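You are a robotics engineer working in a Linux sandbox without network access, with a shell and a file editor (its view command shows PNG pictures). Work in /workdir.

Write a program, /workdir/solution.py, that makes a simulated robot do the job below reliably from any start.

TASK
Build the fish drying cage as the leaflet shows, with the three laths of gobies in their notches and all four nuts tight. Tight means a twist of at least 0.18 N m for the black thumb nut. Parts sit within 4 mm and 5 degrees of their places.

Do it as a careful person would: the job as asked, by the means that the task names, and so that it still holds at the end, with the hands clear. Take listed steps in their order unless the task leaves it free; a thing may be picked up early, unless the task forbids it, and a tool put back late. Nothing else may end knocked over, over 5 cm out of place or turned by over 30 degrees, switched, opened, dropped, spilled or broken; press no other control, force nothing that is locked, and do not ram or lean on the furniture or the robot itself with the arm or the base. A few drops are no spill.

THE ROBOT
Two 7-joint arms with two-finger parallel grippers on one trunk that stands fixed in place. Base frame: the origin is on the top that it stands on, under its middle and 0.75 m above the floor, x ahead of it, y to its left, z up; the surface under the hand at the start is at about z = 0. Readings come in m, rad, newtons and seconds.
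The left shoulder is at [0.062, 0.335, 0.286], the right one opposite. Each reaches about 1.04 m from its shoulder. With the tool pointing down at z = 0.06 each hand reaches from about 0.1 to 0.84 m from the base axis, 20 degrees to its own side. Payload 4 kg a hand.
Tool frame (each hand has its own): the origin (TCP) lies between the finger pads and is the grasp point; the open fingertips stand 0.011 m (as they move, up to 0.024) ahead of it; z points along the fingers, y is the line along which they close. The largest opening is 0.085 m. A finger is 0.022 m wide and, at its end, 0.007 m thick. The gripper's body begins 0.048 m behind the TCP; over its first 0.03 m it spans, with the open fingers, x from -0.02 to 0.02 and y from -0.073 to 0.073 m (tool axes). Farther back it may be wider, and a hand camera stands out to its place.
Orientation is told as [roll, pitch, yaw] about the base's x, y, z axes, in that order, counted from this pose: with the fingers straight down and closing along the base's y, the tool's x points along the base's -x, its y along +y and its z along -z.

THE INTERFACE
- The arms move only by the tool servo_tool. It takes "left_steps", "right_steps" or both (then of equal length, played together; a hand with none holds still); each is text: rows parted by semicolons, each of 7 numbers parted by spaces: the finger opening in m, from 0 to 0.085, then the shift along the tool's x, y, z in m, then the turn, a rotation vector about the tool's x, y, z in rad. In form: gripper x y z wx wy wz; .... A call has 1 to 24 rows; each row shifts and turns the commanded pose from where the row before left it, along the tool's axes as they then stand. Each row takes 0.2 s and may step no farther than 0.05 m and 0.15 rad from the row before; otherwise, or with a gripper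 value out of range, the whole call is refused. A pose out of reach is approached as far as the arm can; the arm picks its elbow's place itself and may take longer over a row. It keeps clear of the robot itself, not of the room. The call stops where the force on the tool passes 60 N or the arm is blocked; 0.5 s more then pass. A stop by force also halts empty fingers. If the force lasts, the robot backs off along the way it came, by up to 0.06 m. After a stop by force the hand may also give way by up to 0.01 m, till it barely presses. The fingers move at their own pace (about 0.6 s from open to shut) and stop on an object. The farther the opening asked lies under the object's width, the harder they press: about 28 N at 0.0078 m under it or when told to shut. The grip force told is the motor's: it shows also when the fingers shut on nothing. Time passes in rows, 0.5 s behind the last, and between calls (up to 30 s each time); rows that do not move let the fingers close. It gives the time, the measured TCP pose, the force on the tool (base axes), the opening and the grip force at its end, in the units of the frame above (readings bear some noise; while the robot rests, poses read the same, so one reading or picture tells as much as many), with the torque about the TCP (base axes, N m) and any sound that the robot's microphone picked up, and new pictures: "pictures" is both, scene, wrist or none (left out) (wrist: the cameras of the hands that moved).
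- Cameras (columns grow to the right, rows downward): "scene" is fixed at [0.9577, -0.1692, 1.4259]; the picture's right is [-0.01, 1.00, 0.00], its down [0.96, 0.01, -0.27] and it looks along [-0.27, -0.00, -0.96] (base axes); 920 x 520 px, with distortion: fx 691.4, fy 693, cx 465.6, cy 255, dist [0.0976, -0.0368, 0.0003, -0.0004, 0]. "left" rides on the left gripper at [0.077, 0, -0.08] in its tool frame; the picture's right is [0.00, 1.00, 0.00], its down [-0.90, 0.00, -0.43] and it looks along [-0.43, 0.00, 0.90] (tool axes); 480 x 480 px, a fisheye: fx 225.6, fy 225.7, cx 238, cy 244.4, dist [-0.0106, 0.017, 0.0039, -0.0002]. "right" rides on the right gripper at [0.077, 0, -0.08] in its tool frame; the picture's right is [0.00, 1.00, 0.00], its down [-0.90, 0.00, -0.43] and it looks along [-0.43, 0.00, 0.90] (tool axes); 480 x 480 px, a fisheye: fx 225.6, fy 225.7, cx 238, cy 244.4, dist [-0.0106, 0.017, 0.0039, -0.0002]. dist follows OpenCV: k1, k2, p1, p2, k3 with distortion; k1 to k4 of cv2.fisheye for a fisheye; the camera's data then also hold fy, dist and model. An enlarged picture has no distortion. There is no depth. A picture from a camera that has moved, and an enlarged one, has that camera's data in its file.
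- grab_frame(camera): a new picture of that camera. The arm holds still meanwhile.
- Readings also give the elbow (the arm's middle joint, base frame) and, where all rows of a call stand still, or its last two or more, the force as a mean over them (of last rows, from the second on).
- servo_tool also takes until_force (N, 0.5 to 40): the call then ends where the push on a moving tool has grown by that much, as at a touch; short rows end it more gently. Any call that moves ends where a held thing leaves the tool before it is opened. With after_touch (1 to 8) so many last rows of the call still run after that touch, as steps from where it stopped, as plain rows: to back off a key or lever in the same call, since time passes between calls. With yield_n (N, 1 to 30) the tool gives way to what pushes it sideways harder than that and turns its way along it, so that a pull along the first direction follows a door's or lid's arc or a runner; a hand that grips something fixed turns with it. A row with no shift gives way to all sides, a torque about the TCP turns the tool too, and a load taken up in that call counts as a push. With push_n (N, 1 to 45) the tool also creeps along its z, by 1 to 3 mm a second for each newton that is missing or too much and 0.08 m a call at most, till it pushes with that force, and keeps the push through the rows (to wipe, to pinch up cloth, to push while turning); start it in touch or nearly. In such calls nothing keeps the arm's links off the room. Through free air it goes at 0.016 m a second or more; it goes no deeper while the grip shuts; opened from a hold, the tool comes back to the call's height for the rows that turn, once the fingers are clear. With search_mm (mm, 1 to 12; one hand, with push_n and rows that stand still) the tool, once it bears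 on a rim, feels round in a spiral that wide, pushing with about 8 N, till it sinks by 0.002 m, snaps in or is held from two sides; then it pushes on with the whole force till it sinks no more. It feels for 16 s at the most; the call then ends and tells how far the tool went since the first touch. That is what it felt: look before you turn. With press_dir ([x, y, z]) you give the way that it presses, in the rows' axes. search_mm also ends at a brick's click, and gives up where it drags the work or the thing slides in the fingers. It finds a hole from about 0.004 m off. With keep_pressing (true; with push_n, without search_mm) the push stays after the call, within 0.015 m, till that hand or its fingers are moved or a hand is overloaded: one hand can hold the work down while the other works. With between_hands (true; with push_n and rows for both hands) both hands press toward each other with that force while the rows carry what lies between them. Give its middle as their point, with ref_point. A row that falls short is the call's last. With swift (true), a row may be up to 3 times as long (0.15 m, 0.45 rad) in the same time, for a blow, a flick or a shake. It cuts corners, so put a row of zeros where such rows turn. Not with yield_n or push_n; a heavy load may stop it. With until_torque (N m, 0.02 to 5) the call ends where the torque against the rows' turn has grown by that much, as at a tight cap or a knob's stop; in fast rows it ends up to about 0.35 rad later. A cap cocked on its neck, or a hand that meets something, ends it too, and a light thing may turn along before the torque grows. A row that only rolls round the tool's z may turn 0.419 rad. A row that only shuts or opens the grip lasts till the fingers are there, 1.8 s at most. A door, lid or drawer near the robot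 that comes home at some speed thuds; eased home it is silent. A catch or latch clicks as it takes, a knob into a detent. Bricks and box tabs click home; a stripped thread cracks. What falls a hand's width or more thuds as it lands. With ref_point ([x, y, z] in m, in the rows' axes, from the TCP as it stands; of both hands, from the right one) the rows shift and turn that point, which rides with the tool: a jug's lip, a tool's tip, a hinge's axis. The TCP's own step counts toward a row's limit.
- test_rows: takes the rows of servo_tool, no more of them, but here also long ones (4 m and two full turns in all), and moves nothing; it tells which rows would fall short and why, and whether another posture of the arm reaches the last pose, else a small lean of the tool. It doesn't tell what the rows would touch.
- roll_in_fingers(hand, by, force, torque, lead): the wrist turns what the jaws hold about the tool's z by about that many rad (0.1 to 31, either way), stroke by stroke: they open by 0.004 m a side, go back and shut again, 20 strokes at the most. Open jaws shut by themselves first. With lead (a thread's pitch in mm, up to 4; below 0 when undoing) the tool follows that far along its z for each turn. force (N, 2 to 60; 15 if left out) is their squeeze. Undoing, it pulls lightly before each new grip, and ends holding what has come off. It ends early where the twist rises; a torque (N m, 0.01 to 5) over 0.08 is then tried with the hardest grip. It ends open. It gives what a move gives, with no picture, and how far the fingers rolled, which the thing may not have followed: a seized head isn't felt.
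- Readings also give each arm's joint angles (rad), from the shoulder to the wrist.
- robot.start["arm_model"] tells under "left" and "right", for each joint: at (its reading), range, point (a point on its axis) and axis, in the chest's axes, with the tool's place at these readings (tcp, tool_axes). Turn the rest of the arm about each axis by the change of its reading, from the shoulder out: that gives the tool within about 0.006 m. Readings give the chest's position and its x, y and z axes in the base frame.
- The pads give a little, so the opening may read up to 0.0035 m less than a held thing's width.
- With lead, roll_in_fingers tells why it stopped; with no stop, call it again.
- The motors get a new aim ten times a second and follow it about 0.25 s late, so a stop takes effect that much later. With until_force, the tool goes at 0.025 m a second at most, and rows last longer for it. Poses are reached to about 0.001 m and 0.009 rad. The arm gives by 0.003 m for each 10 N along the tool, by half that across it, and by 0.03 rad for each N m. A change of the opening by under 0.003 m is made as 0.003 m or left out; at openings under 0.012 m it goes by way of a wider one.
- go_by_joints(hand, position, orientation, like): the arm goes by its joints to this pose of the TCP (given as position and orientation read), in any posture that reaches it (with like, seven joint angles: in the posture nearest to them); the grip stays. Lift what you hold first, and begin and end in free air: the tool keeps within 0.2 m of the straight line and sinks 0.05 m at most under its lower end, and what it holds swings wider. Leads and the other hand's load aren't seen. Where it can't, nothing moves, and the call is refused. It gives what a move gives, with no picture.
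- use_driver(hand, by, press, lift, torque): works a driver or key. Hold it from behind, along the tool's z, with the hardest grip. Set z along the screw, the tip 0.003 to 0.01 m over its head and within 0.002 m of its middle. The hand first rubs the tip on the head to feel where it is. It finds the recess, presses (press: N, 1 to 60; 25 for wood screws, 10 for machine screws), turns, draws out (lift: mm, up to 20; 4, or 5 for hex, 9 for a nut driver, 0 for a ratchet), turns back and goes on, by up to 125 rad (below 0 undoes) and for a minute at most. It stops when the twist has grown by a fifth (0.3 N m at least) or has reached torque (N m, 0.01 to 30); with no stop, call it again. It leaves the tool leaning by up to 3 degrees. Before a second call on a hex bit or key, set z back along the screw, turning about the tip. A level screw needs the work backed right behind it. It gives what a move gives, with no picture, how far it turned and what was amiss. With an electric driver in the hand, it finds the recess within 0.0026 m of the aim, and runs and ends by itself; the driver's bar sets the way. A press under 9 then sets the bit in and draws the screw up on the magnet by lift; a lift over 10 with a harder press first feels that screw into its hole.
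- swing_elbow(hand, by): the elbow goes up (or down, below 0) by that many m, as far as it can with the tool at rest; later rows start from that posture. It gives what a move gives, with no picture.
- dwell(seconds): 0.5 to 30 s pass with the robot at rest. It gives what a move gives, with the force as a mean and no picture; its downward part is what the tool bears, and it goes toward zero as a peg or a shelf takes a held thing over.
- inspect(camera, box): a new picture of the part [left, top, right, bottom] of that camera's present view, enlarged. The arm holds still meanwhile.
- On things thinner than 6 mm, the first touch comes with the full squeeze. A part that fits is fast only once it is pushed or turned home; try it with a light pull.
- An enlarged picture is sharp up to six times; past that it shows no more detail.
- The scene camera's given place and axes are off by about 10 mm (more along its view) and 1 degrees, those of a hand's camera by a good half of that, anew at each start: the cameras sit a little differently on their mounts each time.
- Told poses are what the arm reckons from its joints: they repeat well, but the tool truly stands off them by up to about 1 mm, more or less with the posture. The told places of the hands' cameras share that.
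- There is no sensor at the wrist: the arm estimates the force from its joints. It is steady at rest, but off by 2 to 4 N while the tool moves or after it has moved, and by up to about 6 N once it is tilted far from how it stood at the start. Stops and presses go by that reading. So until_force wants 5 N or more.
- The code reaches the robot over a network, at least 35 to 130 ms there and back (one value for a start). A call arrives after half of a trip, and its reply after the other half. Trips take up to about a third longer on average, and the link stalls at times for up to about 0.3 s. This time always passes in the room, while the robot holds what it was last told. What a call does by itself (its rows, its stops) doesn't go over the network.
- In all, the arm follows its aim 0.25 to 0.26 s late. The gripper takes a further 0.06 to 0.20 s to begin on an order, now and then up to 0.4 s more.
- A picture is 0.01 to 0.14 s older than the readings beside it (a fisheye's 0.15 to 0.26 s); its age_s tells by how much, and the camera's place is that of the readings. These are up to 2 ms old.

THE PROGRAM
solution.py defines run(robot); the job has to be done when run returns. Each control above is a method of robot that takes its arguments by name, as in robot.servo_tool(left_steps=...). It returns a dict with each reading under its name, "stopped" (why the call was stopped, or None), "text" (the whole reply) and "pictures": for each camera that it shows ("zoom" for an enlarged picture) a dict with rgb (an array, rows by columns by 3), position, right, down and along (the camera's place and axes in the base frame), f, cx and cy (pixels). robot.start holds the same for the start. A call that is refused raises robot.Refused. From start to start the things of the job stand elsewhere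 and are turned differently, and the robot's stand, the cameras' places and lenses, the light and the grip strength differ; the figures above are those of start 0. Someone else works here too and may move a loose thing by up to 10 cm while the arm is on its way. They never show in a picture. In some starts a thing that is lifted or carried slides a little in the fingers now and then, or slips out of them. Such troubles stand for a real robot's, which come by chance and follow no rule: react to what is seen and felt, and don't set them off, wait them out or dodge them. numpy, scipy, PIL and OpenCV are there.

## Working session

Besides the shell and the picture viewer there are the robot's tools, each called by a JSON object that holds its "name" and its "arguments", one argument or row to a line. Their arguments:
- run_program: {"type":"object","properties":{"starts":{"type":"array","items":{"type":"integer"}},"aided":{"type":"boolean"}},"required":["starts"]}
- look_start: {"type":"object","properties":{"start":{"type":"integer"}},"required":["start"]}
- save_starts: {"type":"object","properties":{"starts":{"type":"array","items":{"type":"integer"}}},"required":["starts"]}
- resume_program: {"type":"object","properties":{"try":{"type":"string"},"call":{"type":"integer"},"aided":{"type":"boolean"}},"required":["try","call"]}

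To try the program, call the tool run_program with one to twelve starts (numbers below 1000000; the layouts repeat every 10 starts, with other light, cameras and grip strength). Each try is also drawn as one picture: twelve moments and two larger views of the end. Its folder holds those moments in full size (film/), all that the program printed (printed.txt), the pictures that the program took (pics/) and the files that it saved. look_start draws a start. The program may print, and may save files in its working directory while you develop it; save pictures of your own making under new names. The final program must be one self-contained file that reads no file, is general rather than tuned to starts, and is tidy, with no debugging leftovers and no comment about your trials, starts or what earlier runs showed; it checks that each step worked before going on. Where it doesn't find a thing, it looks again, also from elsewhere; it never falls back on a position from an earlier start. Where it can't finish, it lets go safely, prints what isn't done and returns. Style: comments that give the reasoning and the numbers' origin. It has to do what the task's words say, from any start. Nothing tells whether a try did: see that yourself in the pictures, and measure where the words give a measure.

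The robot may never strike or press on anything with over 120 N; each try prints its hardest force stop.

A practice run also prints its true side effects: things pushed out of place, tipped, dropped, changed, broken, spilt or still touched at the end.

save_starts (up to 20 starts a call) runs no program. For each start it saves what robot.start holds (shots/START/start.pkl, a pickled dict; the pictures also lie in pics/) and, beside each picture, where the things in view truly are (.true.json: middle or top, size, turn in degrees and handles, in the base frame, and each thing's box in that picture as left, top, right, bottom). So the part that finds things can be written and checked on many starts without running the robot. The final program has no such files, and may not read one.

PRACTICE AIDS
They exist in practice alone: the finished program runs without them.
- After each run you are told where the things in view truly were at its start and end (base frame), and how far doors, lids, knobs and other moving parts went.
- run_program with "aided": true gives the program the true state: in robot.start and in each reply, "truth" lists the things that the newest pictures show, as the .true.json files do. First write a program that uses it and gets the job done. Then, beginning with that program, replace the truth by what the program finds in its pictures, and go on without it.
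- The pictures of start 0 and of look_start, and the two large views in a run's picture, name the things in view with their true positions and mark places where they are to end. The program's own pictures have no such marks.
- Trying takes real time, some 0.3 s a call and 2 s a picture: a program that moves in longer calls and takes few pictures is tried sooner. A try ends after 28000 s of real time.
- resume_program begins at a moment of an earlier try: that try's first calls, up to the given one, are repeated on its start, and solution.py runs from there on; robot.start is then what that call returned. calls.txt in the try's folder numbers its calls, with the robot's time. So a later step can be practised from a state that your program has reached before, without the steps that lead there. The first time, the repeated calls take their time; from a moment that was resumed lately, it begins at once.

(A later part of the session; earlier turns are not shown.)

```bash
cd /workdir && cat src/70_plan.py
```

```text
# ---------------------------------------------------------------- where parts go, and how they are held

# Where a part is tried, in turn, if it does not go in (mm). The fits catch from about 1 mm off, so the
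# aim is tried twice and then on two rings round it.
SEARCH = [(0, 0)] * 2 + [(r * np.cos(a), r * np.sin(a)) for r, count in ((1.2, 5), (2.3, 9))
                         for a in 4 * PI * np.arange(count) / count]


class Seat:
    """A part's place in the cage, in the base's frame. entry is how far above it the fit begins (m)."""

    def __init__(self, kind, x, y, z, yaw, entry):
        self.kind, self.entry = kind, entry * MM
        self.nominal = shift(x * MM, y * MM, z * MM) @ turn(z=yaw)
        self.plan, self.offsets = None, itertools.cycle(SEARCH)  # how it was filled, and where it is tried next

    def variants(self):
        """The turns that look the same once the part is in."""
        count = {"post": 1, "nut": 8}.get(self.kind, 2)
        return [turn(z=2 * PI * k / count) for k in range(count)]


def leaflet():
    """The leaflet's steps 2 to 7 (step 1 is the base itself), each with its seats."""
    (a, b), top = CORNERS[0], POST_HEIGHT + ROOF_THICKNESS
    # A post's grooves face its two neighbours; a lath's lower bar meets the panels first.
    return [[Seat("post", x, y, 0, PI + k * PI / 2, ROD_TIP) for k, (x, y) in enumerate(CORNERS)],
            [Seat("short panel", x, 0, 0, PI / 2, POST_HEIGHT) for x in (a, -a)],
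            [Seat("long panel", 0, y, 0, 0, POST_HEIGHT) for y in (b, -b)],
            [Seat("lath", x, 0, PANEL_HEIGHT - NOTCH_DEPTH, PI / 2, NOTCH_DEPTH + 7) for x in NOTCHES],
            [Seat("roof", 0, 0, POST_HEIGHT, 0, ROD_TIP - POST_HEIGHT)],
            [Seat("nut", x, y, top, 0, ROD_TIP - top) for x, y in CORNERS]]


SNUG = 7  # the fingers' slack in a tight spot (mm): they and the part are each placed to about 1.5 mm


class Grasp:
    """A tool pose in a part's frame, from the fingertips' pose and the width between them (mm).

    The fingers open wider than that by slack, and are then asked to go to shut. A shallow grasp has them
    stand on what lies under them.
    """

    def __init__(self, tips, width, cost=0.0, slack=18, shut=0, shallow=False):
        self.pose, self.cost, self.shallow = tips @ shift(z=-fingertip(width * MM)), cost, shallow
        self.width, self.shut = width * MM, shut * MM
        self.opening, self.snug = (width + slack) * MM, (width + min(slack, SNUG)) * MM

    def holds(self, hand):
        """The pads give by up to 3.5 mm (task sheet); idle fingers read up to 2 N."""
        return self.width - 4 * MM < hand.opening < self.width + 1.5 * MM and hand.squeeze > 3.5


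def clear(opening, tools, obstacles, margin=1 * MM):
    """Whether the gripper keeps clear of the obstacles in all of these poses."""
    bulk = gripper_shape(opening, with_camera=True)
    return not any(overlap(Body("hand", tool, shape=bulk), other, margin) for tool in tools for other in obstacles)


# How wide each part is in the fingers and at what height of it the fingertips end (mm). The grip is as deep as
# the 37 mm pads and the part allow: between the heads of a lath's middle fish, just clear of the roof's board.
TOP_HOLDS = {"post": (24, POST_HEIGHT - 32), "short panel": (6, PANEL_HEIGHT - 32), "long panel": (6, PANEL_HEIGHT - 34),
             "lath": (8, -15), "roof": (15.6, ROOF_THICKNESS + 3), "nut": (28, 3.5)}


@functools.cache
def top_grasps(kind):
    """The grasps from above with which a part can be put in. Leaning about the closing axis adds reach."""
    width, height = TOP_HOLDS[kind]
    count = {"post": 4, "nut": 8}.get(kind, 2)
    # A leaning pad's lower corner dips by half its width times the lean.
    return [Grasp(shift(z=(height + 11 * abs(lean)) * MM) @ turn(z=2 * PI * k / count) @ DOWN @ turn(y=lean), width, 10 * abs(lean))
            for lean in ((0,) if kind in ("nut", "post") else (0, 0.2, -0.2, 0.35, -0.35)) for k in range(count)]


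def pinches(kind):
    """Where else a part can be held: a spot, the way the fingers close, its width, and how far the tips pass it (mm)."""
    x, y, z = np.eye(3)
    if kind == "post":
        return [((0, 0, h), axis, 24, past) for h in (20, 45, 67, 90, 115) for axis in (x, y) for past in (9, 3)]
    if kind == "nut":
        rims = itertools.product(PI * np.arange(4) / 4, ((10, 5), (10, 2), (7, 2)))
        return [((0, 0, h), (np.cos(a), np.sin(a), 0), 28, past) for a, (h, past) in rims] + [((0, 0, 8), z, 16, 7)]
    if kind == "roof":
        return [((0, 0, 21), y, 15.6, 9)] + [((a, b, 4), z, 8, 14) for a, b in ((108, 0), (-108, 0), (0, 73), (0, -73))]
    if kind == "lath":
        return ([((a, 0, 1), y, 8, 6) for a in (-55, -28, 0, 28, 55)] + [((a, 0, 0.5), z, 15, past) for a in (-62, 62) for past in (7, 3)]
                + [((a, 0, 4), z, 8, 3) for a in (-72, 72)] + [((a, 0, -27), x, 12, 4) for a in FISH])
    a, top = SHAPES[kind].corners[:, 0].max() / MM - 8, PANEL_HEIGHT - 8
    spots = [*itertools.product((a, -a), (8, 40, 66, 93, top)), *itertools.product((-28, 28), (8, top)), (0, 8)]
    return [((b, 0, h), y, 6, 11) for b, h in spots + [(0, top)] * (kind == "short panel")]


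def flat_grasps(kind):
    """A panel that lies flat offers nothing but edges to the fingertips."""
    a, x, grasps = SHAPES[kind].corners[:, 0].max() / MM, np.eye(3)[0], []
    bars = [((way * (a - 8), 0, h), way * x) for way in (1, -1) for h in (40, 66, 93)] + [((b, 0, 8), (0, 0, -1)) for b in (-28, 28)]
    bars += [((b, 0, PANEL_HEIGHT - 8), (0, 0, 1)) for b in (-28, 28) if kind == "short panel"]
    walls = [a] + [notch + way * NOTCH_WIDTH / 2 for notch in NOTCHES for way in (1, -1)] + [-a]
    for z, side in itertools.product((np.array([0, 1, 0]), np.array([0, -1, 0])), (1, -1)):
        def tips(spot, y):
            return frame(np.array(spot) * MM, np.c_[np.cross(y, z), y, z])

        # The pads' corners fit into the notches, and take the tooth between two of them 4 mm deep.
        for right, left in zip(walls[::2], walls[1::2]) if kind == "long panel" else ():
            spot = ((right + left) / 2, 0, PANEL_HEIGHT - NOTCH_DEPTH + 12.5)
            grasps.append(Grasp(tips(spot + 1.2 * z, side * x), right - left, 1 + 0.01 * abs(spot[0]), slack=2.6, shallow=True))
        # Across a bar, the gauze leaves the inner fingertip a bite of 1.2 mm only. So the outer one goes lower, and
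        # the fingers stop 1.5 mm under the bar's width, at about 20 N: a harder squeeze would pop it out.
        for spot, outward in bars:
            tilt = shift(y=-side * 8 * MM) @ turn(x=side * 0.1) @ shift(y=side * 8 * MM)
            grasps.append(Grasp(tips(spot - 1.8 * z, side * np.array(outward)) @ tilt, 16, 6, slack=8, shut=14.5, shallow=True))
    return grasps


@functools.cache
def all_grasps(kind):
    """The grasps from above, and those from all sides in which the gripper's body stays clear of the part."""
    part, grasps = Body(kind, np.eye(4)), top_grasps(kind) + (flat_grasps(kind) if "panel" in kind else [])
    for spot, closing, width, past in pinches(kind):
        lever = np.linalg.norm(np.array(spot) * MM - part.shape.middle)
        for y in (np.array(closing, float), -np.array(closing, float)):
            first = np.array([0, 0, 1.0]) if abs(y[2]) < 0.5 else np.array([1.0, 0, 0])
            for angle in PI * np.arange(16) / 8:
                z = turn(*(angle * y))[:3, :3] @ first
                # A long lever, a shallow bite and a pad that stands on its corner all make for a weaker hold.
                cost = 0.3 + 8 * lever + 0.5 * (past < 5) + 0.3 * abs(np.sin(2 * angle))
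                tips = frame((spot + past * z) * MM, np.c_[np.cross(y, z), y, z])
                # The fingers open less, and then need better aim, only where they would meet the part itself.
                for grasp in (Grasp(tips, width, cost), Grasp(tips, width, cost + 1, slack=SNUG)):
                    if all(clear(opening, [grasp.pose], [part], -0.4 * MM) for opening in ((width + 1) * MM, grasp.opening)):
                        grasps.append(grasp)
                        break
    return grasps


class Plan:
    """Which hand puts which part into which seat, and how."""

    def __init__(self, hand, part, grasp, seat, variant):
        self.hand, self.part, self.grasp, self.seat, self.variant = hand, part, grasp, seat, variant
        # Once it is in: whether it was seen to sit, is tight (a nut), and has passed its last check, after how many tries.
        self.seen, self.tight, self.final, self.tries = False, False, False, 0


class Hold(Body):
    """A part in a hand. Its own pose is how far the part lies off the grasp that was meant."""

    def __init__(self, hand, part, grasp):
        # The pads centre and square the part; along them it stays as it stood.
        x, _, z, _, pivot, _ = untwist(inverse(hand.pose) @ part.place() @ grasp.pose)
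        super().__init__("hold", shift(x, 0, z) @ turn(y=pivot), hand)
        self.part, self.grasp, self.home = part, grasp, None  # home: the tool's pose when it was picked up
        part.parent, part.pose = self, inverse(grasp.pose)

    def tool_for(self, pose):
        """The tool's pose that puts the part at a pose."""
        return pose @ inverse(self.pose @ self.part.pose)


def strain(hand, tool):
    """A cost for long reach, for a wound-up wrist and for leaning far."""
    reach = np.linalg.norm(tool[:2, 3] - hand.shoulder[:2])
    return 20 * max(reach - 0.55, 0) + 0.2 * wrap(heading(tool) - hand.bearing(tool)) ** 2 + 4 * max(0.9 + tool[2, 2], 0)


def approach(tool):
    """Poses on the way to a grasp: straight down, and the last 50 mm along the fingers."""
    return [tool, tool @ shift(z=-0.025)] + [raised(tool @ shift(z=-0.05), h) for h in (0, 0.04, 0.08, 0.12)]


MEETING = np.array([0.5, 0, 0.45])  # where the hands pass a part on: midway between them, over all else
APART = 0.14  # how far to its own side each hand waits before and after
HAND_OVER = 3  # its cost: it is a risk of its own, as large as that of a very long reach


def meeting(giver, held, taker, wanted):
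    """A pose of the part in mid-air at which two hands can hold it with these grasps, or None."""
    left, right = (held.pose, wanted.pose)[::giver.side]
    if wanted.shallow or left[:3, 2] @ right[:3, 2] > 0.4:  # the forearms have to lie well apart
        return None
    for first, second in ((held, wanted), (wanted, held)):
        closed = Body("hand", second.pose, shape=gripper_shape(second.width, with_camera=True))
        if not clear(first.opening, [first.pose, first.pose @ shift(z=-0.03)], [closed]):
            return None
    # The hands mirror each other, pointing as far down as their grasps allow, or else more forward.
    across, together = unit(right[:3, 2] - left[:3, 2]), left[:3, 2] + right[:3, 2]
    opposed = np.linalg.norm(together) < 0.1
    up = -unit(np.cross(across, np.cross(left[:3, 0] if opposed else together, across)))
    for pitch in PI * np.arange(8) / 4 if opposed else (0, 0.5, 1.0):
        axes = turn(y=-pitch)[:3, :3] @ np.array([np.cross(across, up), across, up])
        pose = frame(MEETING - axes @ (left[:3, 3] + right[:3, 3]) / 2, axes)
        if all(hand.posture_for(shift(y=hand.side * aside) @ pose @ grasp.pose) is not None
               for aside in (0, APART) for hand, grasp in ((giver, held), (taker, wanted))):
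            return pose
    return None


class Planner:
    """Chooses hands and grasps. A leg is a hand with its grasp; a part may need several legs to its seat."""

    def __init__(self, bench):
        self.bench, self.hands = bench, bench.rig.hands
        self.failed = []  # tool poses at which taking a part went wrong

    def failures(self, tool):
        return sum(np.abs(tool - other).max() < 0.1 and np.linalg.norm((tool - other)[:3, 3]) < 0.01 for other in self.failed)

    def pick_cost(self, hand, part, grasp):
        tool = part.place() @ grasp.pose
        return grasp.cost + strain(hand, tool) + 0.2 * np.linalg.norm(hand.aim[:2, 3] - tool[:2, 3]) + 2 * self.failures(tool)

    def can_pick(self, hand, part, grasp, margin=1 * MM):
        """With a margin below 0 the hand may brush other things, but not again where that went wrong."""
        tool, (ground, *things) = part.place() @ grasp.pose, self.bench.obstacles(part)
        return (tool[2, 2] < -0.45 and not (margin < 0 and self.failures(tool)) and clear(grasp.snug, approach(tool), [ground])
                and clear(grasp.snug, approach(tool), things, margin) and clear(grasp.width, [tool], things, margin)
                and all(hand.posture_for(T) is not None for T in (tool, raised(tool, 0.04))))

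    def way_out(self, part):
        """A hand, and the poses between which its shut fingertips can drag a part into the open; or None."""
        points, obstacles = apply(part.place(), part.shape.points), self.bench.obstacles(part)
        top, tools = points[points[:, 2] > points[:, 2].max() - 2 * MM].mean(0), []
        rose = [np.array([np.cos(a), np.sin(a), 0]) for a in PI * np.arange(16) / 8]
        for lean, yaw in itertools.product([0 * top] + [size * way for size in (0.35, 0.7) for way in rose[::2]], PI * np.arange(8) / 4):
            axes = turn(*lean) @ turn(z=yaw) @ DOWN
            # It is the lowest corner of the tips that comes down on the part.
            tools.append(shift(*top) @ axes @ shift(*np.sign(axes[2, :2].round(3)) * (8 * MM, 5 * MM), -fingertip(0)))
        starts = sorted(((hand, tool) for tool in tools if clear(0, approach(tool), obstacles) for hand in self.hands),
                        key=lambda start: strain(*start))
        moves = [length * way for length in (0.04, 0.08) for way in rose if within(SAFE_AREA, top + length * way)]
        for move in sorted(moves, key=lambda move: -self.bench.room((top + move)[:2], part)):
            steps = [shift(*share * move) for share in np.linspace(0.2, 1, 5)]
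            if not any(overlap(Body(part.kind, T @ part.place()), other, -2 * MM) for T in steps for other in obstacles):
                for hand, tool in starts:
                    end = steps[-1] @ tool
                    if clear(0, [T @ tool for T in steps], obstacles) and all(hand.posture_for(T) is not None for T in (tool, end)):
                        return hand, tool, end
        return None

    def seated(self, plan):
        return self.bench.base.pose @ plan.seat.nominal @ plan.variant

    def put_cost(self, plan):
        return strain(plan.hand, self.seated(plan) @ plan.grasp.pose)

    def can_put(self, plan):
        tool = self.seated(plan) @ plan.grasp.pose
        high = raised(tool, self.bench.clearance(plan.part) - self.seated(plan)[2, 3])
        others = [other for other in self.bench.parts if other is not plan.part]
        return clear(plan.grasp.opening, [tool], others) and all(plan.hand.posture_for(T) is not None for T in (high, tool))

    def endings(self, part, seats):
        return [Plan(hand, part, grasp, seat, variant) for hand in self.hands for grasp in top_grasps(part.kind)
                for seat in seats for variant in seat.variants()]

    def direct(self, parts, seats):
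        """The most comfortable way to bring one of the parts straight to one of the seats, or None."""
        options, least = [], np.full((len(parts), len(seats)), np.inf)
        for i, part in enumerate(parts):
            for plan in self.endings(part, seats):
                pair, cost = (i, seats.index(plan.seat)), self.pick_cost(plan.hand, part, plan.grasp) + self.put_cost(plan)
                options.append((pair, cost, plan))
                least[pair] = min(least[pair], cost)
        # Parts and seats are paired as a whole, lest the last part be left with a seat that no hand can bring it to.
        pairs = set(zip(*linear_sum_assignment(least)))
        can_pick = functools.cache(self.can_pick)
        for _, _, plan in sorted(options, key=lambda option: (option[0] not in pairs, option[1])):
            if can_pick(plan.hand, plan.part, plan.grasp) and self.can_put(plan):
                return plan
        return None

    def route(self, part, seats, first_legs, margin=1 * MM):
        """The cheapest chain of hand-overs from one of the first legs (cost, hand, grasp): its cost, legs and plan."""
        tops, endings, queue, done, order = top_grasps(part.kind), {}, [], set(), itertools.count()
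        for plan in sorted(self.endings(part, seats), key=self.put_cost):
            endings.setdefault((plan.hand, plan.grasp), []).append(plan)

        def offer(cost, legs, plan=None):
            """A leg without a grasp from above needs at least one more hand-over."""
            heapq.heappush(queue, (cost + HAND_OVER * (legs[-1][1] not in tops), next(order), cost, legs, plan))

        for cost, hand, grasp in first_legs:
            offer(cost, [(hand, grasp)])
        # A best-first search; reach and clearance take time, so they are tested only when a leg's turn comes.
        while queue:
            _, _, cost, legs, plan = heapq.heappop(queue)
            if plan:
                return cost, legs, plan
            leg = hand, grasp = legs[-1]
            if leg in done or legs[1:] and meeting(*legs[-2], *leg) is None:
                continue
            if not (legs[1:] or hand.load or self.can_pick(hand, part, grasp, margin)):
                continue
            done.add(leg)
            for plan in itertools.islice(filter(self.can_put, endings.get(leg, [])[:8]), 1):
                offer(cost + self.put_cost(plan), legs, plan)
            if len(legs) < 4:
                for wanted in all_grasps(part.kind) if len(done) < 100 else tops:
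                    offer(cost + HAND_OVER + wanted.cost, legs + [(self.bench.rig.other(hand), wanted)])
        return np.inf, [], None

    def route_from_rest(self, part, seats):
        """The best legs and plan for a part that lies anyhow. One whose two ends are alike may go in either way up."""
        poses = [part.pose] + ([part.pose @ FLIPS[part.kind]] if part.kind in FLIPS and not standing(part) else [])
        # The hand's boxes stand up to 5 mm proud of its links, and it stops at a touch; so if need be, it tries a tight spot.
        for margin in np.array([1, -2, -5]) * MM:
            routes = []
            for part.pose in poses:
                first_legs = [(self.pick_cost(hand, part, grasp), hand, grasp) for hand in self.hands for grasp in all_grasps(part.kind)]
                routes.append((*self.route(part, seats, first_legs, margin), part.pose))
            _, legs, plan, part.pose = min(routes, key=lambda route: route[0])
            if plan:
                break
        return legs, plan

    def choose(self, parts, seats):
        """The legs and the plan for the next part: one in a hand first, then a stray one, which may lie in the way."""
        for hand in self.hands:
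            if hand.load:
                return self.route(hand.load.part, seats, [(0, hand, hand.load.grasp)])[1:]
        for part in sorted(parts, key=lambda part: not part.strayed):
            plan = None if part.strayed else self.direct(parts, seats)
            legs, plan = ([(plan.hand, plan.grasp)], plan) if plan else self.route_from_rest(part, seats)
            if plan:
                return legs, plan
        return [], None
```

```bash
cd /workdir && cat src/75_hands.py
```

```text
# ---------------------------------------------------------------- taking parts, passing them on, letting go

# The spots of a part that are worth an enlarged picture (mm, in its own frame).
MARKS = {"post": [(0, 0, 0), (0, 0, POST_HEIGHT)], "nut": [(0, 0, NUT_HEIGHT)], "lath": [(64, 0, 8), (-64, 0, 8)],
         "short panel": [(x, 0, z) for x in (50, -50) for z in (0, PANEL_HEIGHT)],
         "long panel": [(x, 0, PANEL_HEIGHT) for x in (80, -80)], "roof": [(x, y, ROOF_THICKNESS) for x, y in CORNERS]}
TURN_STEP = np.radians(0.5)


class Handling:
    def __init__(self, robot):
        self.rig = Rig(robot)
        self.bench = Bench(self.rig)
        self.planner = Planner(self.bench)

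    def observe(self, hand, part):
        """The hand camera's picture, and enlargements of the part's marks on the camera's side."""
        views = [self.rig.look(hand)]
        for mark in apply(part.place(), np.array(MARKS[part.kind]) * MM):
            if apply(inverse(hand.pose), mark)[0] > -0.03:
                views.append(self.rig.zoom(hand, mark, 24 * MM))
        return [view for view in views if view]

    def observe_twice(self, hand, part, station, height=EMPTY_CLEARANCE):
        """A thin part shows little from straight above; so the camera first looks past one of its faces."""
        aside = min((shift(*station[:2, :2] @ (-0.08, y), max(height - station[2, 3], 0)) @ station for y in (0.06, -0.06)),
                    key=lambda pose: np.linalg.norm(pose[:2, 3] - hand.shoulder[:2]))
        views = []
        for pose in (hand.within_reach(aside), station):
            self.rig.travel(hand, pose, height)
            views += self.observe(hand, part)
        return views

    def measure_hold(self, hand, views):
        """A part can slide along the pads, and pivot between them; a thin or a short one shows only its depth."""
        hold = hand.load
        spans = (2, 0, 10, 0, 80, 0) if hold.part.kind in ("post", "roof") else (0, 0, 10, 0, 0, 0)
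        for _ in range(2):  # a slide may be longer than one sweep reaches
            share = refit(views, hold.part, hold, spans, (0.3, 0.2, 1, 3, 2, 2), self.bench.bodies(), 0.02)
        return share

    def measure_swing(self, hold, views):
        """A part that is pinched at a small or rounded spot can swing far about it; so the fit starts from several angles."""
        first, spot, results = hold.pose, shift(z=fingertip(hold.grasp.width) - 4 * MM), []
        for angle in (0, 0.3, -0.3, 0.6, -0.6):
            hold.pose = first @ spot @ turn(y=angle) @ inverse(spot)
            for spans in ((6, 0, 10, 0, 200, 0), (0, 0, 0, 150, 250, 150)):
                share = refit(views, hold.part, hold, spans, (1, 0.5, 1, 10, 20, 10), self.bench.bodies(), 0.03)
            results.append((share - 0.1 * abs(angle), hold.pose))
            if share > FOUND:
                break
        note(self.rig.count(), "meeting shares", [round(r[0], 2) for r in results])  # DEBUG
        hold.pose = max(results, key=lambda result: result[0])[1]

    def align(self, hand, body, goal, within=0.58):
        """Nudges the hand till a body that rides on it is at the goal, to within so many of the arm's steps."""
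        for nudge in range(4):
            view = self.rig.look(hand)
            T = body.place()
            # The arm takes up poses in steps of 1 mm and half a degree, so only whole steps are asked for.
            spin = untwist(goal @ inverse(T))[3:] / TURN_STEP
            spin = TURN_STEP * np.round(spin) * (np.abs(spin) > within)
            way = (goal[:3, 3] - T[:3, 3] - np.cross(spin, T[:3, 3] - hand.pose[:3, 3])) / MM
            way = MM * np.round(way) * (np.abs(way) > (within, within, 1.2))
            note("   miss", untwist(inverse(goal) @ T) * 1e3)  # DEBUG
            if np.linalg.norm(way) > 0.02:
                raise Trouble(f"the {hand.name} hand does not get where it is sent")
            if nudge == 3 or not (spin.any() or way.any()):
                return view
            self.rig.move(hand, frame(hand.aim[:3, 3] + way, turn(*spin)[:3, :3] @ hand.aim[:3, :3]), rest=2)

    def close_on(self, hand, part, grasp, goal):
        """Brings the open fingers round a part, along their own length, and shuts them. Returns what went wrong."""
        rig, opening, before = self.rig, hand.grip, goal @ shift(z=-0.035)
        goal = goal @ shift(z=-4 * MM * grasp.shallow)
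        rig.move(hand, before)
        if rig.move(hand, goal, stride=0.006, rest=2, until_force=10):
            problem = f"the fingers met something on the way to the {part.kind}"
        elif not still_there([self.align(hand, hand, goal, within=0.7 if grasp.shallow else 1.3)], part, self.bench.bodies()):
            problem = f"the {part.kind} has been moved"
        else:
            if grasp.shallow:  # 4 mm too far, which the arm's give turns into a push of about 7 N
                rig.move(hand, hand.aim @ shift(z=8 * MM), stride=0.002, rest=2)
                note("   felt", untwist(inverse(goal) @ hand.pose) * 1e3, hand.force)  # DEBUG
            if grasp.shut:  # at full speed the fingers would ride up over a shallow bite
                rig.set_grip(hand, grasp.width + 3 * MM)
            rig.set_grip(hand, grasp.shut)
            note("   opening", round(hand.opening * 1e3, 1), hand.squeeze, hand.force)  # DEBUG
            if grasp.holds(hand):
                return None
            problem = f"the fingers did not close on the {part.kind}"
            rig.set_grip(hand, opening)
        rig.move(hand, before, stride=0.02)
        return problem

    def take(self, hand, part, grasp, doubt=4):
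        """Books a part to the hand that has closed on it, and measures its place along the pads, known to doubt (mm)."""
        hand.load = Hold(hand, part, grasp)
        views = self.observe(hand, part)
        before = hand.load.pose  # DEBUG
        refit(views, part, hand.load, (doubt, 0, 0, 0, 0, 0), (1, 0.4, 0.1, 3, 1, 4), self.bench.bodies(), 0.03)
        note(self.rig.count(), "   held share %.2f" % agreement(views, part, self.bench.bodies())[0], untwist(before) * 1e3, "->", untwist(hand.load.pose) * 1e3)  # DEBUG
        SHOW(self, views, [part], "held")  # DEBUG

    def pick(self, hand, part, grasp):
        rig, bench = self.rig, self.bench
        rig.park(rig.other(hand))
        goal = part.pose @ grasp.pose
        hand.grip = grasp.opening if clear(grasp.opening, approach(goal), bench.obstacles(part)) else grasp.snug
        # With the fingers leaning far, the camera hangs lower than they do.
        views = self.observe_twice(hand, part, goal @ shift(z=-0.05), EMPTY_CLEARANCE + 0.1 * (1 + goal[2, 2]))
        before = part.pose  # DEBUG
        seen = any(lay_on(views, part, bench.bodies(), slide) > SURE - 0.1 * part.strayed for slide in (2.5, 5))
        note(rig.count(), "pick", part.kind, hand.name, "share %.2f" % agreement(views, part, bench.bodies())[0], "moved", untwist(inverse(before) @ part.pose) * 1e3, part.pose[:3, 3] * 1e3)  # DEBUG
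        SHOW(self, views, [part], "pick")  # DEBUG
        # A leaning panel is taken half upright, which leaves it free on both sides in its stand.
        tilt = untwist(turn(z=-heading(part.pose)) @ part.pose)[3] if "panel" in part.kind and standing(part) else 0
        goal = part.pose @ turn(x=-tilt / 2) @ grasp.pose
        hand.grip = min(WIDE, hand.grip + 2 * abs(apply(inverse(goal), (part.pose @ grasp.pose)[:3, 3])[1]))
        problem = self.close_on(hand, part, grasp, goal) if seen else f"the {part.kind} is not where it was"
        if problem:
            self.planner.failed.append(goal)
            part.lose()
            raise Trouble(problem)
        self.take(hand, part, grasp)
        hand.load.home = hand.aim
        # No part weighs over 4 N; a harder pull means that it is caught on something.
        up = part.place()[:3, 2] if standing(part) else np.array([0, 0, 1])
        if rig.move(hand, shift(*0.035 * up) @ hand.aim, stride=0.005, until_force=15):
            self.planner.failed.append(goal)
            self.set_down(hand)
            raise Trouble(f"the {part.kind} is caught on something")

    def drag(self, part):
        """Draws a part that no hand can get round out into the open, with the fingertips on top of it."""
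        rig, way = self.rig, self.planner.way_out(part)
        note(rig.count(), "drag", way and (way[0].name, way[1][:3, 3] * 1e3, way[1][:3, 2], way[2][:3, 3] * 1e3))  # DEBUG
        if way:
            hand, start, end = way
            rig.park(rig.other(hand))
            hand.grip = 0
            rig.travel(hand, start @ shift(z=-0.05), EMPTY_CLEARANCE + 0.1 * (1 + start[2, 2]))
            if rig.move(hand, start @ shift(z=-0.01), raised(start, -8 * MM), stride=0.003, until_force=6):
                note("   felt", untwist(inverse(start) @ hand.pose) * 1e3, hand.force)  # DEBUG
                rig.move(hand, shift(*(end - start)[:3, 3]) @ hand.aim, stride=0.004, push_n=6, press_dir=(-start[2, :3]).tolist(), until_force=20)
                note("   dragged", untwist(inverse(end) @ hand.pose) * 1e3, hand.force)  # DEBUG
                part.pose, hand.aim = shift(*(hand.pose - start)[:2, 3]) @ part.pose, hand.pose
            rig.move(hand, hand.aim @ shift(z=-0.04), stride=0.02)

    def let_go(self, hand):
        hold, hand.load = hand.load, None
        hold.part.attach(None)
        self.rig.set_grip(hand, hold.grasp.opening)

    def set_down(self, hand):
        """Puts a part back where the hand took it, or else on a free spot; a post is unlikely to meet its peg again."""
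        rig, part, target = self.rig, hand.load.part, hand.load.home
        if target is None or np.linalg.norm(hand.aim[:3, 3] - target[:3, 3]) > 0.04:
            target = self.bench.free_spot(hand, part) if target is None or part.kind == "post" else target
            rig.travel(hand, hand.within_reach(raised(target, LOOKOUT + 0.03 - target[2, 3])), LOOKOUT + 0.03)
        rig.move(hand, raised(target, -3 * MM), stride=0.005, until_force=8)
        self.let_go(hand)
        part.lose()
        rig.move(hand, hand.aim @ shift(z=-0.04), stride=0.02)

    def hand_over(self, giver, taker, grasp):
        """Passes a part to the other hand in mid-air, which is how a fallen part is turned upright."""
        rig, hold, part = self.rig, giver.load, giver.load.part
        pose = meeting(giver, hold.grasp, taker, grasp)
        goal, taker.grip = pose @ grasp.pose, grasp.opening
        rig.park(taker)
        rig.travel(giver, self.waiting(giver, giver.aim), MEETING[2] - 0.05, rest=0)
        try:
            rig.take_posture(giver, shift(y=giver.side * APART) @ pose @ hold.grasp.pose)
            rig.take_posture(taker, shift(y=taker.side * APART) @ goal)
            rig.move(taker, goal @ shift(z=-0.1), rest=2)
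            rig.move(giver, pose @ hold.grasp.pose, stride=0.03, rest=2)
            views = self.observe(taker, part)
            self.measure_swing(hold, views + self.observe(giver, part))
            note(rig.count(), "   hold", untwist(hold.pose) * 1e3)  # DEBUG
            SHOW(self, views, [part], "meet")  # DEBUG
            # The two arms reckon a little differently, so the last word is the taker's.
            if rig.move(taker, part.place() @ grasp.pose @ shift(z=-0.045), stride=0.005, rest=2, until_force=12):
                raise Trouble("the hands are in each other's way")
            views += self.observe(taker, part)
            share = refit(views, part, hold, (3, 3, 3, 0, 0, 0), (2, 2, 2, 15, 15, 15), self.bench.bodies(), 0.03)
            note(rig.count(), "   taker share %.2f" % share, untwist(hold.pose) * 1e3)  # DEBUG
            SHOW(self, views[::-1], [part], "take")  # DEBUG
            problem = self.close_on(taker, part, grasp, part.place() @ grasp.pose) if share > 0.45 else f"the {part.kind} has turned in the fingers"
            if problem:
                raise Trouble(problem)
            giver.load = None
            self.take(taker, part, grasp)
            rig.set_grip(giver, hold.grasp.opening)
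        finally:
            self.separate()

    def waiting(self, hand, tool):
        """A pose high up on the hand's own side, with the tool turned as given; a part needs room to swing."""
        return hand.within_reach(frame(MEETING + (0, hand.side * (0.28 if hand.load else 0.5), 0), tool[:3, :3]))

    def separate(self):
        """The empty hand draws back first; then both go to their own sides and turn their fingers down."""
        hands = sorted(self.rig.hands, key=lambda hand: bool(hand.load))
        for hand in hands:
            back = hand.aim @ shift(z=0 if hand.load else -0.06)
            self.rig.move(hand, back, frame((back[0, 3], hand.side * max(hand.side * back[1, 3], APART), back[2, 3]), back[:3, :3]), stride=0.03)
        for hand in hands:
            self.rig.take_posture(hand, self.waiting(hand, looking_down(0, 0, 0, PI)))
```

```bash
cd /workdir && cat src/80_job.py
```

```text
# ---------------------------------------------------------------- the job

TIGHT = 0.3  # N m; the task asks for 0.18, and the wrist's twist is only an estimate
# How far a seated part may be measured off (mm and mrad). The task allows 4 mm and 87 mrad; a part that
# rests on a rim is at least 4.5 mm high or 60 mrad aslant.
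LEEWAY = np.array([3.5, 3.5, 3.8, 35, 35, 150]) * MM
SQUARE = np.radians(2.5)  # a post that is turned by more is put straight; that is half of what the task allows
PATIENCE = 6  # setbacks in a row before giving up


class Job(Handling):
    def __init__(self, robot):
        super().__init__(robot)
        self.steps = leaflet()

    def seats(self, kind=None):
        return [seat for step in self.steps for seat in step if kind in (None, seat.kind)]

    def cage(self):
        return [self.bench.base] + [seat.plan.part for seat in self.seats() if seat.plan]

    # ---- fitting

    def seat_pose(self, plan):
        """Where the part has to go, as the two posts or panels that take it really stand within their play."""
        seat, nominal = plan.seat, self.bench.base.pose @ plan.seat.nominal
        if seat.kind in ("post", "roof", "nut"):
            return nominal @ plan.variant
        mouths = []
        for support in sorted(self.seats("long panel" if seat.kind == "lath" else "post"),
                              key=lambda other: np.linalg.norm(other.nominal[:2, 3] - seat.nominal[:2, 3]))[:2]:
            along = apply(inverse(seat.nominal), support.nominal[:3, 3])[0]
            # A groove's middle is 9 mm from its post's axis.
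            along -= 0 if seat.kind == "lath" else np.sign(along) * 9 * MM
            found = inverse(nominal) @ support.plan.part.place() @ inverse(support.nominal @ support.plan.variant) @ seat.nominal
            mouths.append((along, *(apply(found, (along, 0, seat.entry))[:2] - (along, 0))))
        (a, xa, ya), (b, xb, yb) = mouths
        return nominal @ shift((xa + xb) / 2, (ya + yb) / 2) @ turn(z=(ya - yb) / (a - b)) @ plan.variant

    def measure_base(self, views, give=0):
        """The base is loose, and each arm reckons its place a little differently."""
        if sum(map(len, contours(views, self.cage(), self.bench.bodies()))) < 150:  # the roof in a hand hides it
            return
        if not self.bench.try_cage(views, self.cage(), 3, give, 0.5):
            raise Trouble("the base is not where it was")

    def height_left(self, plan):
        return plan.part.place()[2, 3] - self.seat_pose(plan)[2, 3]

    def study(self, plan, part):
        """The empty hand measures the base over a seat, with the arm much as it stands to fill it."""
        hand, over = plan.hand, self.planner.seated(plan) @ plan.grasp.pose
        self.rig.park(self.rig.other(hand))
        over[2, 3] = max(over[2, 3] + 0.06, EMPTY_CLEARANCE)
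        views = self.observe_twice(hand, part, hand.within_reach(over))
        self.measure_base(views, give=1)
        return views

    def lower(self, plan, height, **options):
        """Straight down till the part is this high over its seat. Returns whether it touched something first."""
        return self.rig.move(plan.hand, raised(plan.hand.aim, height - self.height_left(plan)), **options)

    def on_thread(self, plan):
        """A nut sinks 1 to 2 mm if it stands on its rod's tip, and 7 to 9 mm if it slips over it."""
        self.measure_hold(plan.hand, self.observe(plan.hand, plan.part))
        note("   sunk", (self.height_left(plan) - plan.seat.entry) * 1e3)  # DEBUG
        return self.height_left(plan) < plan.seat.entry - 5 * MM

    def insert(self, plan):
        """Goes down into the seat. Returns whether the part got there, or as near as a slide in the fingers explains."""
        entry = plan.seat.entry
        # 6 N is the gentlest stop that the arm's force estimate allows.
        touched = self.lower(plan, entry - 8 * MM, stride=0.002, rest=2, until_force=6)
        note(self.rig.count(), "   peck", touched, untwist(inverse(raised(self.seat_pose(plan), entry)) @ plan.part.place()) * 1e3, plan.hand.force)  # DEBUG
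        if plan.part.kind == "nut":
            if self.on_thread(plan):
                return True
            self.rig.feel(plan.hand)
            return self.on_thread(plan)
        # The arm strays by a millimetre on a long way down, which would twist the posts; so it goes in stages.
        for height in np.arange(entry - 40 * MM, 15 * MM, -40 * MM):
            touched = touched or self.lower(plan, height, rest=2, until_force=10)
            if not touched:
                self.align(plan.hand, plan.part, raised(self.seat_pose(plan), self.height_left(plan)), within=0.9)
        touched = touched or self.lower(plan, -2.5 * MM, stride=0.003, until_force=6)
        note("   home", touched, untwist(inverse(self.seat_pose(plan)) @ plan.part.place()) * 1e3, plan.hand.force)  # DEBUG
        return self.height_left(plan) < min(25 * MM, entry / 2)

    def level(self, plan, over):
        """A lath that caught at one end has pivoted, unseen from edge on; set down beside its notches, it turns back."""
        aside = frame(over[:3, 3] + 12 * MM * over[:3, 1], over[:3, :3])
        self.rig.move(plan.hand, aside)
        self.lower(plan, plan.seat.entry - 14 * MM, stride=0.002, until_force=12)
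        note("   levelled at", self.height_left(plan) * 1e3)  # DEBUG
        self.rig.move(plan.hand, aside, over, rest=2)

    def carry_over(self, hand, pose, height):
        """Brings the part in a hand over a pose, at least this high and clear of the cage."""
        target, safe = hand.load.tool_for(pose), self.bench.clearance(hand.load.part) - pose[2, 3]
        self.rig.travel(hand, hand.within_reach(raised(target, max(height, safe))), target[2, 3] + safe)

    def take_afresh(self, plan):
        """How a panel has shifted in the fingers can't be seen from edge on. So it is stood across the base's
        tray, which levels it, and the loosened fingers slide down to their first hold."""
        rig, hand, panel, grasp = self.rig, plan.hand, plan.part, plan.grasp
        aslant = 0.44 * (panel.kind == "long panel")  # that keeps its ends 12 mm from the short panels
        spot = self.bench.base.pose @ frame((0, 0, TRAY[2] * MM), (plan.seat.nominal @ plan.variant @ turn(z=aslant))[:3, :3])
        self.carry_over(hand, spot, 0)
        if rig.move(hand, hand.load.tool_for(raised(spot, 0.035)), stride=0.005, until_force=10):
            raise Trouble(f"the {panel.kind} met something over the tray")
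        rig.move(hand, hand.load.tool_for(raised(spot, -0.012)), stride=0.002, until_force=10)
        note(rig.count(), "   stood at", (panel.place()[2, 3] - spot[2, 3]) * 1e3)  # DEBUG
        home, hand.load = hand.load.home, None
        panel.parent, panel.pose = None, spot
        rig.set_grip(hand, 13 * MM)  # any narrower opening is reached by way of a wider one
        rig.move(hand, spot @ grasp.pose, stride=0.005, rest=2)
        rig.set_grip(hand, 0)
        self.take(hand, panel, grasp, doubt=12)
        hand.load.home = home

    def hover(self, plan, gap):
        """Brings the part this high over its seat. Returns the pictures taken on the way, or None if it met something."""
        hand, part = plan.hand, plan.part
        # The first look is from high enough to see the seat past the part; the second from just over it.
        self.carry_over(hand, self.seat_pose(plan), plan.seat.entry + 45 * MM)
        views = self.observe(hand, part)
        SHOW(self, views, self.bench.parts, "far")  # DEBUG
        share = self.measure_hold(hand, views)
        note(self.rig.count(), "far share %.2f" % share, untwist(hand.load.pose) * 1e3, hand.force)  # DEBUG
        self.measure_base(views)
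        if self.rig.move(hand, hand.load.tool_for(raised(self.seat_pose(plan), gap)), stride=0.01, rest=2, until_force=10):
            return None
        views += self.observe(hand, part)
        SHOW(self, views[-1:], self.bench.parts, "hover")  # DEBUG
        return views

    def put(self, plan):
        rig, hand, part, seat = self.rig, plan.hand, plan.part, plan.seat
        rig.park(rig.other(hand))
        gap = seat.entry + (15 if plan.grasp.width < 10 * MM else 9) * MM  # a thin part's depth in the fingers is less well seen
        views = self.hover(plan, gap)
        # A lath that has shifted along the pads is best hung in its rack again and taken anew.
        for x, y in itertools.islice(seat.offsets, 3 if part.kind == "lath" else len(SEARCH)):
            if views:
                self.measure_base(views)
                self.align(hand, part, shift(x * MM, y * MM, gap) @ self.seat_pose(plan))
                over = hand.aim
                if self.insert(plan):
                    break
                rig.move(hand, over, stride=0.02, rest=2)
            if "panel" in part.kind:
                self.take_afresh(plan)
                views = self.hover(plan, gap)
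            elif views:
                if part.kind == "lath":
                    self.level(plan, over)
                views = self.observe(hand, part)
                self.measure_hold(hand, views)
            else:
                raise Trouble(f"the {part.kind} met something on its way down")
        else:
            self.set_down(hand)
            raise Trouble(f"the {part.kind} does not go in")
        hand.load, seat.plan = None, plan
        part.parent, part.pose = self.bench.base, inverse(self.bench.base.pose) @ self.seat_pose(plan)
        if part.kind == "nut":
            self.screw(plan)
        rig.set_grip(hand, plan.grasp.opening)
        rig.move(hand, raised(hand.aim, 0.05), stride=0.03)

    def screw(self, plan):
        """The M6 rods' pitch is 1 mm, and a nut has some 6 turns to go; one call makes two to three."""
        for _ in range(5):
            reply = self.rig.call("roll_in_fingers", hand=plan.hand.name, by=31, torque=TIGHT, lead=1.0)
            note("   roll", plan.hand.pose[:3, 3] * 1e3, plan.hand.force)  # DEBUG
            plan.hand.aim = plan.hand.pose
            if reply["stopped"]:
                break
        plan.tight = "torque asked for" in (reply["stopped"] or "")

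    # ---- checking

    def inspect(self, seat):
        """Measures a part in the cage from two places and returns how far it is off (in the seat's axes).

        A part that does not sit is booked as loose again, so that it will be taken and put in anew.
        """
        bench, plan = self.bench, seat.plan
        part, seated = plan.part, seat.nominal @ plan.variant
        views = self.study(plan, part)
        spans = {"post": (2.5, 2.5, 8, 0, 0, 120), "nut": (1.5, 1.5, 14, 0, 0, 0), "roof": (1.5, 1.5, 9, 80, 60, 0),
                 "lath": (2.5, 2.5, 9, 0, 80, 30)}.get(part.kind, (1.5, 1.5, 9, 0, 0, 0))
        freedom = np.array({"post": (1, 1, 0.7, 3, 3, 50), "nut": (1, 1, 3, 1, 1, 0)}.get(part.kind, (1.5, 1.5, 1, 8, 8, 15)))
        share = refit(views, part, part, spans, freedom, bench.bodies(), 0.04)
        off = untwist(inverse(seated) @ part.pose)
        note(self.rig.count(), "   placed", part.kind, "share %.2f" % share, off * 1e3)  # DEBUG
        SHOW(self, views, bench.parts, "placed")  # DEBUG
        if share < SURE - 0.1:
            seat.plan = None
            part.lose()
            raise Trouble(f"the {part.kind} is not in its place")
        if (np.abs(off) < LEEWAY).all():
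            # Its height is now known better than it is seen, and will tell the base's in later pictures.
            part.pose = seated @ twist(off * (1, 1, 0, 1, 1, 1))
            fit(views, [part], {part: freedom * (1, 1, 0, 1, 1, 1)}, bench.bodies(), (0.7, 0.5, 0.3))
        elif part.kind == "nut":
            plan.tight = False  # it has caught the thread and must not be pulled
        else:
            seat.plan, part.strayed = None, True
            part.attach(None)
            raise Trouble(f"the {part.kind} does not sit")
        plan.seen = True
        return off

    def regrip(self, plan, grasp):
        """Shuts the fingers on a part in the cage."""
        hand, part = plan.hand, plan.part
        hand.grip = grasp.opening
        self.rig.travel(hand, raised(part.place() @ grasp.pose, 0.05))
        self.measure_base(self.observe(hand, part))
        problem = self.close_on(hand, part, grasp, part.place() @ grasp.pose)
        if problem:
            raise Trouble(problem)

    def release(self, hand, grasp):
        self.rig.set_grip(hand, grasp.opening)
        self.rig.move(hand, raised(hand.aim, 0.05), stride=0.03)

    def square(self, seat):
        """A panel that brushes a groove's wall turns the post; it is taken by two corners and turned back."""
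        plan, hand, post = seat.plan, seat.plan.hand, seat.plan.part
        yaw = self.inspect(seat)[5]
        plan.tries += 1
        if abs(yaw) < SQUARE or plan.tries > 3 and abs(yaw) < 2 * SQUARE:
            plan.final = all(other.plan for other in self.seats("lath"))  # till then it may be turned again
            return
        # The corners beside the grooves are 33.6 mm apart; 5 mm outward, the pads clear the panels.
        grasps = [Grasp(shift(-3.5 * MM, -3.5 * MM, (POST_HEIGHT - 12) * MM) @ turn(z=a) @ DOWN, 33.6) for a in (PI / 4, -3 * PI / 4)]
        grasp = min(grasps, key=lambda grasp: strain(hand, post.place() @ grasp.pose))
        self.regrip(plan, grasp)
        axis = shift(*post.place()[:3, 3])
        self.rig.move(hand, axis @ turn(z=-yaw) @ inverse(axis) @ hand.aim, rest=2)
        post.pose = post.pose @ turn(z=-yaw)
        self.release(hand, grasp)
        if abs(yaw) > 2 * SQUARE:  # the panels have moved with the grooves
            self.bench.find_cage(self.cage())

    def tighten(self, seat):
        """Once all four nuts are on, each is tried again: the later ones may have drawn the roof down."""
        plan = seat.plan
        plan.tries += 1
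        self.rig.park(self.rig.other(plan.hand))
        self.regrip(plan, plan.grasp)
        self.screw(plan)
        self.release(plan.hand, plan.grasp)
        self.inspect(seat)
        plan.final = plan.tight
        if not plan.tight:
            raise Trouble("a nut does not come tight")

    # ---- the order of work

    def fill(self, seats):
        """Brings a part to one of these seats."""
        kind = seats[0].kind
        loose = [part for part in self.bench.of_kind(kind) if part not in self.cage()]
        legs, plan = self.planner.choose(loose, seats)
        if plan is None:
            for part in loose:
                if part.parent is None:
                    part.lose()
                    self.drag(part)
            raise Trouble(f"no hand can bring a {kind} to its place" if loose else f"a {kind} is not to be seen")
        note("plan", [(hand.name, untwist(grasp.pose) * (1e3, 1e3, 1e3, 57.3, 57.3, 57.3), grasp.width * 1e3) for hand, grasp in legs] if legs[1:] else "")  # DEBUG
        if not legs[0][0].load:
            if kind == "roof":  # once in the hand, it hides the cage
                self.study(plan, Body(kind, self.planner.seated(plan)))
            self.pick(legs[0][0], plan.part, legs[0][1])
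        for (giver, _), (taker, grasp) in zip(legs, legs[1:]):
            self.hand_over(giver, taker, grasp)
        self.put(plan)

    def askew(self, all_of_them):
        """The posts to be checked and squared now: those seen turned far, and before the roof shuts them in, all."""
        covered = any(part.kind == "roof" and part.place()[2, 3] > 0.1 for part in self.bench.kit)
        if covered or any(hand.load for hand in self.rig.hands):
            return []
        return [seat for seat in self.seats("post") if seat.plan and not seat.plan.final
                and (all_of_them or abs(heading(inverse(seat.nominal) @ seat.plan.part.pose)) > 2 * SQUARE)]

    def next_task(self):
        """What is to be done next, as a method and its arguments; None when the cage is finished."""
        if not self.bench.base:
            return (self.bench.survey,)
        for seat in self.seats():
            if seat.plan and not seat.plan.seen:
                return self.inspect, seat
        for seats in self.steps:
            empty = [seat for seat in seats if not seat.plan]
            if empty:
                askew = self.askew(all_of_them=seats[0].kind == "roof")
                return (self.square, askew[0]) if askew else (self.fill, empty)
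        unsure = [seat for seat in self.seats("nut") if not seat.plan.final]
        return (self.tighten, min(unsure, key=lambda seat: seat.plan.tries)) if unsure else None

    def rise(self):
        """Lifts both hands; an arm that has wound itself into an odd posture takes the usual one again."""
        for hand in self.rig.hands:
            try:
                self.rig.move(hand, hand.within_reach(raised(hand.aim, max(LOOKOUT + 0.07 * bool(hand.load) - hand.aim[2, 3], 0))))
            except Trouble:
                if hand.pose[2, 3] < LOOKOUT - 0.05:
                    raise
            usual = hand.posture_for(hand.aim, any_roll=True)
            if usual is None or np.abs(usual - hand.joints)[:6].max() > 1.5:
                self.rig.take_posture(hand, self.waiting(hand, looking_down(0, 0, 0, PI)))

    def recover(self, setbacks):
        """After a setback nothing is taken for granted: lost parts are sought, and the cage is checked."""
        self.rise()
        for hand in self.rig.hands:
            if hand.load and setbacks % 3 == 0:  # a new grasp may do better
                self.set_down(hand)
        if not self.bench.base:
            return
        SNAP(self, (self.recover,))  # DEBUG
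        self.bench.search(everywhere=setbacks in (2, 4))
        views = self.bench.find_cage(self.cage())
        for seat in self.seats("post"):
            if seat.plan and abs(heading(inverse(seat.nominal) @ seat.plan.part.pose)) > SQUARE:
                seat.plan.final = False
        for seat in self.seats("lath"):  # they lie loose in their notches
            if seat.plan and not still_there(views, seat.plan.part, self.bench.bodies()):
                seat.plan.part.lose()
                seat.plan = None

    def build(self):
        setbacks = 0
        for _ in range(120):  # 16 parts and their checks make about 45 tasks
            try:
                if setbacks:
                    self.recover(setbacks)
                task = self.next_task()
                if task is None:
                    return
                SNAP(self, task)  # DEBUG
                task[0](*task[1:])
                setbacks = 0
            except Trouble as trouble:
                print("Setback:", trouble)
                note("SETBACK", self.rig.count(), trouble)  # DEBUG
                setbacks += 1
                if setbacks > PATIENCE:
                    return

    def finish(self):
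        """Lets go of whatever is still held, clears the hands and tells what is left undone."""
        try:
            self.rise()
            for hand in self.rig.hands:
                if hand.load:
                    self.set_down(hand)
                self.rig.park(hand)
        except Trouble as trouble:
            print("Setback:", trouble)
        undone = [f"a {seat.kind} is missing" for seat in self.seats() if not (seat.plan and seat.plan.seen)]
        undone += ["a nut is not known to be tight" for seat in self.seats("nut") if seat.plan and not seat.plan.final]
        print("Not done: " + "; ".join(undone) if undone else "The cage is built and all four nuts are tight.")


def run(robot):
    job = Job(robot)
    job.build()
    job.finish()
def SHOW(*a): pass  # DEBUG
def SNAP(*a): pass  # DEBUG
```

```bash
cd /workdir && awk 'length>125{c++} END{print c, "lines >125"}' solution.py; awk 'length>130{print FILENAME":"FNR": "length}' solution.py | wc -l; awk 'length>120{c++} END{print c, "lines >120"}' solution.py
python3 - <<'E'
import ast,re,collections
src=open('/workdir/solution.py').read()
t=ast.parse(src)
names=collections.Counter(re.findall(r'[A-Za-z_][A-Za-z_0-9]*',src))
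for n in ast.walk(t):
    if isinstance(n,(ast.FunctionDef,ast.ClassDef)) and names[n.name]<2: print('unused def',n.name)
for n in t.body:
    if isinstance(n,ast.Assign):
        for tg in n.targets:
            for x in ast.walk(tg):
                if isinstance(x,ast.Name) and names[x.id]<2: print('unused const',x.id)
# unused locals
for f in ast.walk(t):
    if isinstance(f,ast.FunctionDef):
        st=collections.Counter(); ld=collections.Counter()
        for x in ast.walk(f):
            if isinstance(x,ast.Name):
                (st if isinstance(x.ctx,ast.Store) else ld)[x.id]+=1
        for k in st:
            if not ld[k] and k!='_': print('unused local',f.name,k)
        for a in f.args.args:
            if not ld[a.arg] and a.arg!='self': print('unused arg',f.name,a.arg)
attrs=collections.Counter(); 
for x in ast.walk(t):
    if isinstance(x,ast.Attribute) and isinstance(x.ctx,ast.Load): attrs[x.attr]+=1
for x in ast.walk(t):
    if isinstance(x,ast.Attribute) and isinstance(x.ctx,ast.Store) and not attrs[x.attr]: print('unused attr',x.attr)
E
grep -n '.\{131,\}' src/*.py | grep -v 'DEBUG$' | cut -c1-230
```

```text
41 lines >125
22
70 lines >120
unused def run
unused def __len__
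unused local edge_map pitch
unused local hover share
unused attr force
unused attr moment
src/20_shapes.py:120:    for low, high in (((-a, floor - bar), (a, floor)), ((-a, 0), (a, bar)), ((-a, 0), (bar - a, floor)), ((a - bar, 0), (a, floor))):
src/45_stray.py:177:        poses += [frame_on(*line) @ rolls @ inverse(frame_on(*own)) for line in ((start, end), (end, start)) for own in (ends, ends[::-1])]
src/45_stray.py:232:        if len(distinct) < 8 and all(np.linalg.norm(corners[:, None] - other, axis=2).min(1).max() > 3 * MM for _, other in distinct):
src/50_arms.py:93:                yaws = [self.bearing(T) + near + wrap(heading(T) - self.bearing(T) - near) for T, near in ((here, wound), (target, 0))]
src/50_arms.py:100:                poses.append(shift(*(here[:3, 3] + s * way)) @ turn(z=yaws[0] + s * (yaws[1] - yaws[0])) @ leans[0] @ turn(*(s * lean)))
src/50_arms.py:194:            reply = self.call("go_by_joints", hand=hand.name, position=pose[:3, 3].tolist(), orientation=orientation, like=like.tolist())
src/60_bench.py:54:        return [Body("room", np.eye(4), shape=room.finish())] + [other for other in self.parts + self.holders if other is not part]
src/60_bench.py:75:                poses = [looking_down(x, hand.side * y, LOOKOUT, PI + hand.side * k * PI / 2) for hand, (x, y, k) in zip(rig.hands, pair)]
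src/60_bench.py:102:            self.holders.append(Body("holder", shift(*part.pose[:3, 3]) @ turn(z=heading(part.pose)), shape=holder_shape(part.kind)))
src/60_bench.py:190:            if part.parent is None and part is not self.base and np.linalg.norm(apply(part.pose, part.shape.middle) - centre) < 0.25:
src/60_bench.py:193:                    _, pose = best_fit(views, part.kind, [part.pose] + leanings(part), [body for body in self.bodies() if body is not part])
src/70_plan.py:75:    return [Grasp(shift(z=(height + 11 * abs(lean)) * MM) @ turn(z=2 * PI * k / count) @ DOWN @ turn(y=lean), width, 10 * abs(lean))
src/70_plan.py:90:        return ([((a, 0, 1), y, 8, 6) for a in (-55, -28, 0, 28, 55)] + [((a, 0, 0.5), z, 15, past) for a in (-62, 62) for past in (7, 3)]
src/70_plan.py:100:    bars = [((way * (a - 8), 0, h), way * x) for way in (1, -1) for h in (40, 66, 93)] + [((b, 0, 8), (0, 0, -1)) for b in (-28, 28)]
src/70_plan.py:228:        for lean, yaw in itertools.product([0 * top] + [size * way for size in (0.35, 0.7) for way in rose[::2]], PI * np.arange(8) / 4):
src/70_plan.py:240:                    if clear(0, [T @ tool for T in steps], obstacles) and all(hand.posture_for(T) is not None for T in (tool, end)):
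src/70_plan.py:313:                first_legs = [(self.pick_cost(hand, part, grasp), hand, grasp) for hand in self.hands for grasp in all_grasps(part.kind)]
src/75_hands.py:147:                rig.move(hand, shift(*(end - start)[:3, 3]) @ hand.aim, stride=0.004, push_n=6, press_dir=(-start[2, :3]).tolist(), until_force=20)
src/75_hands.py:191:            problem = self.close_on(taker, part, grasp, part.place() @ grasp.pose) if share > 0.45 else f"the {part.kind} has turned in the fingers"
src/75_hands.py:209:            self.rig.move(hand, back, frame((back[0, 3], hand.side * max(hand.side * back[1, 3], APART), back[2, 3]), back[:3, :3]), stride=0.03)
src/80_job.py:240:        grasps = [Grasp(shift(-3.5 * MM, -3.5 * MM, (POST_HEIGHT - 12) * MM) @ turn(z=a) @ DOWN, 33.6) for a in (PI / 4, -3 * PI / 4)]
src/80_job.py:312:                self.rig.move(hand, hand.within_reach(raised(hand.aim, max(LOOKOUT + 0.07 * bool(hand.load) - hand.aim[2, 3], 0))))
```

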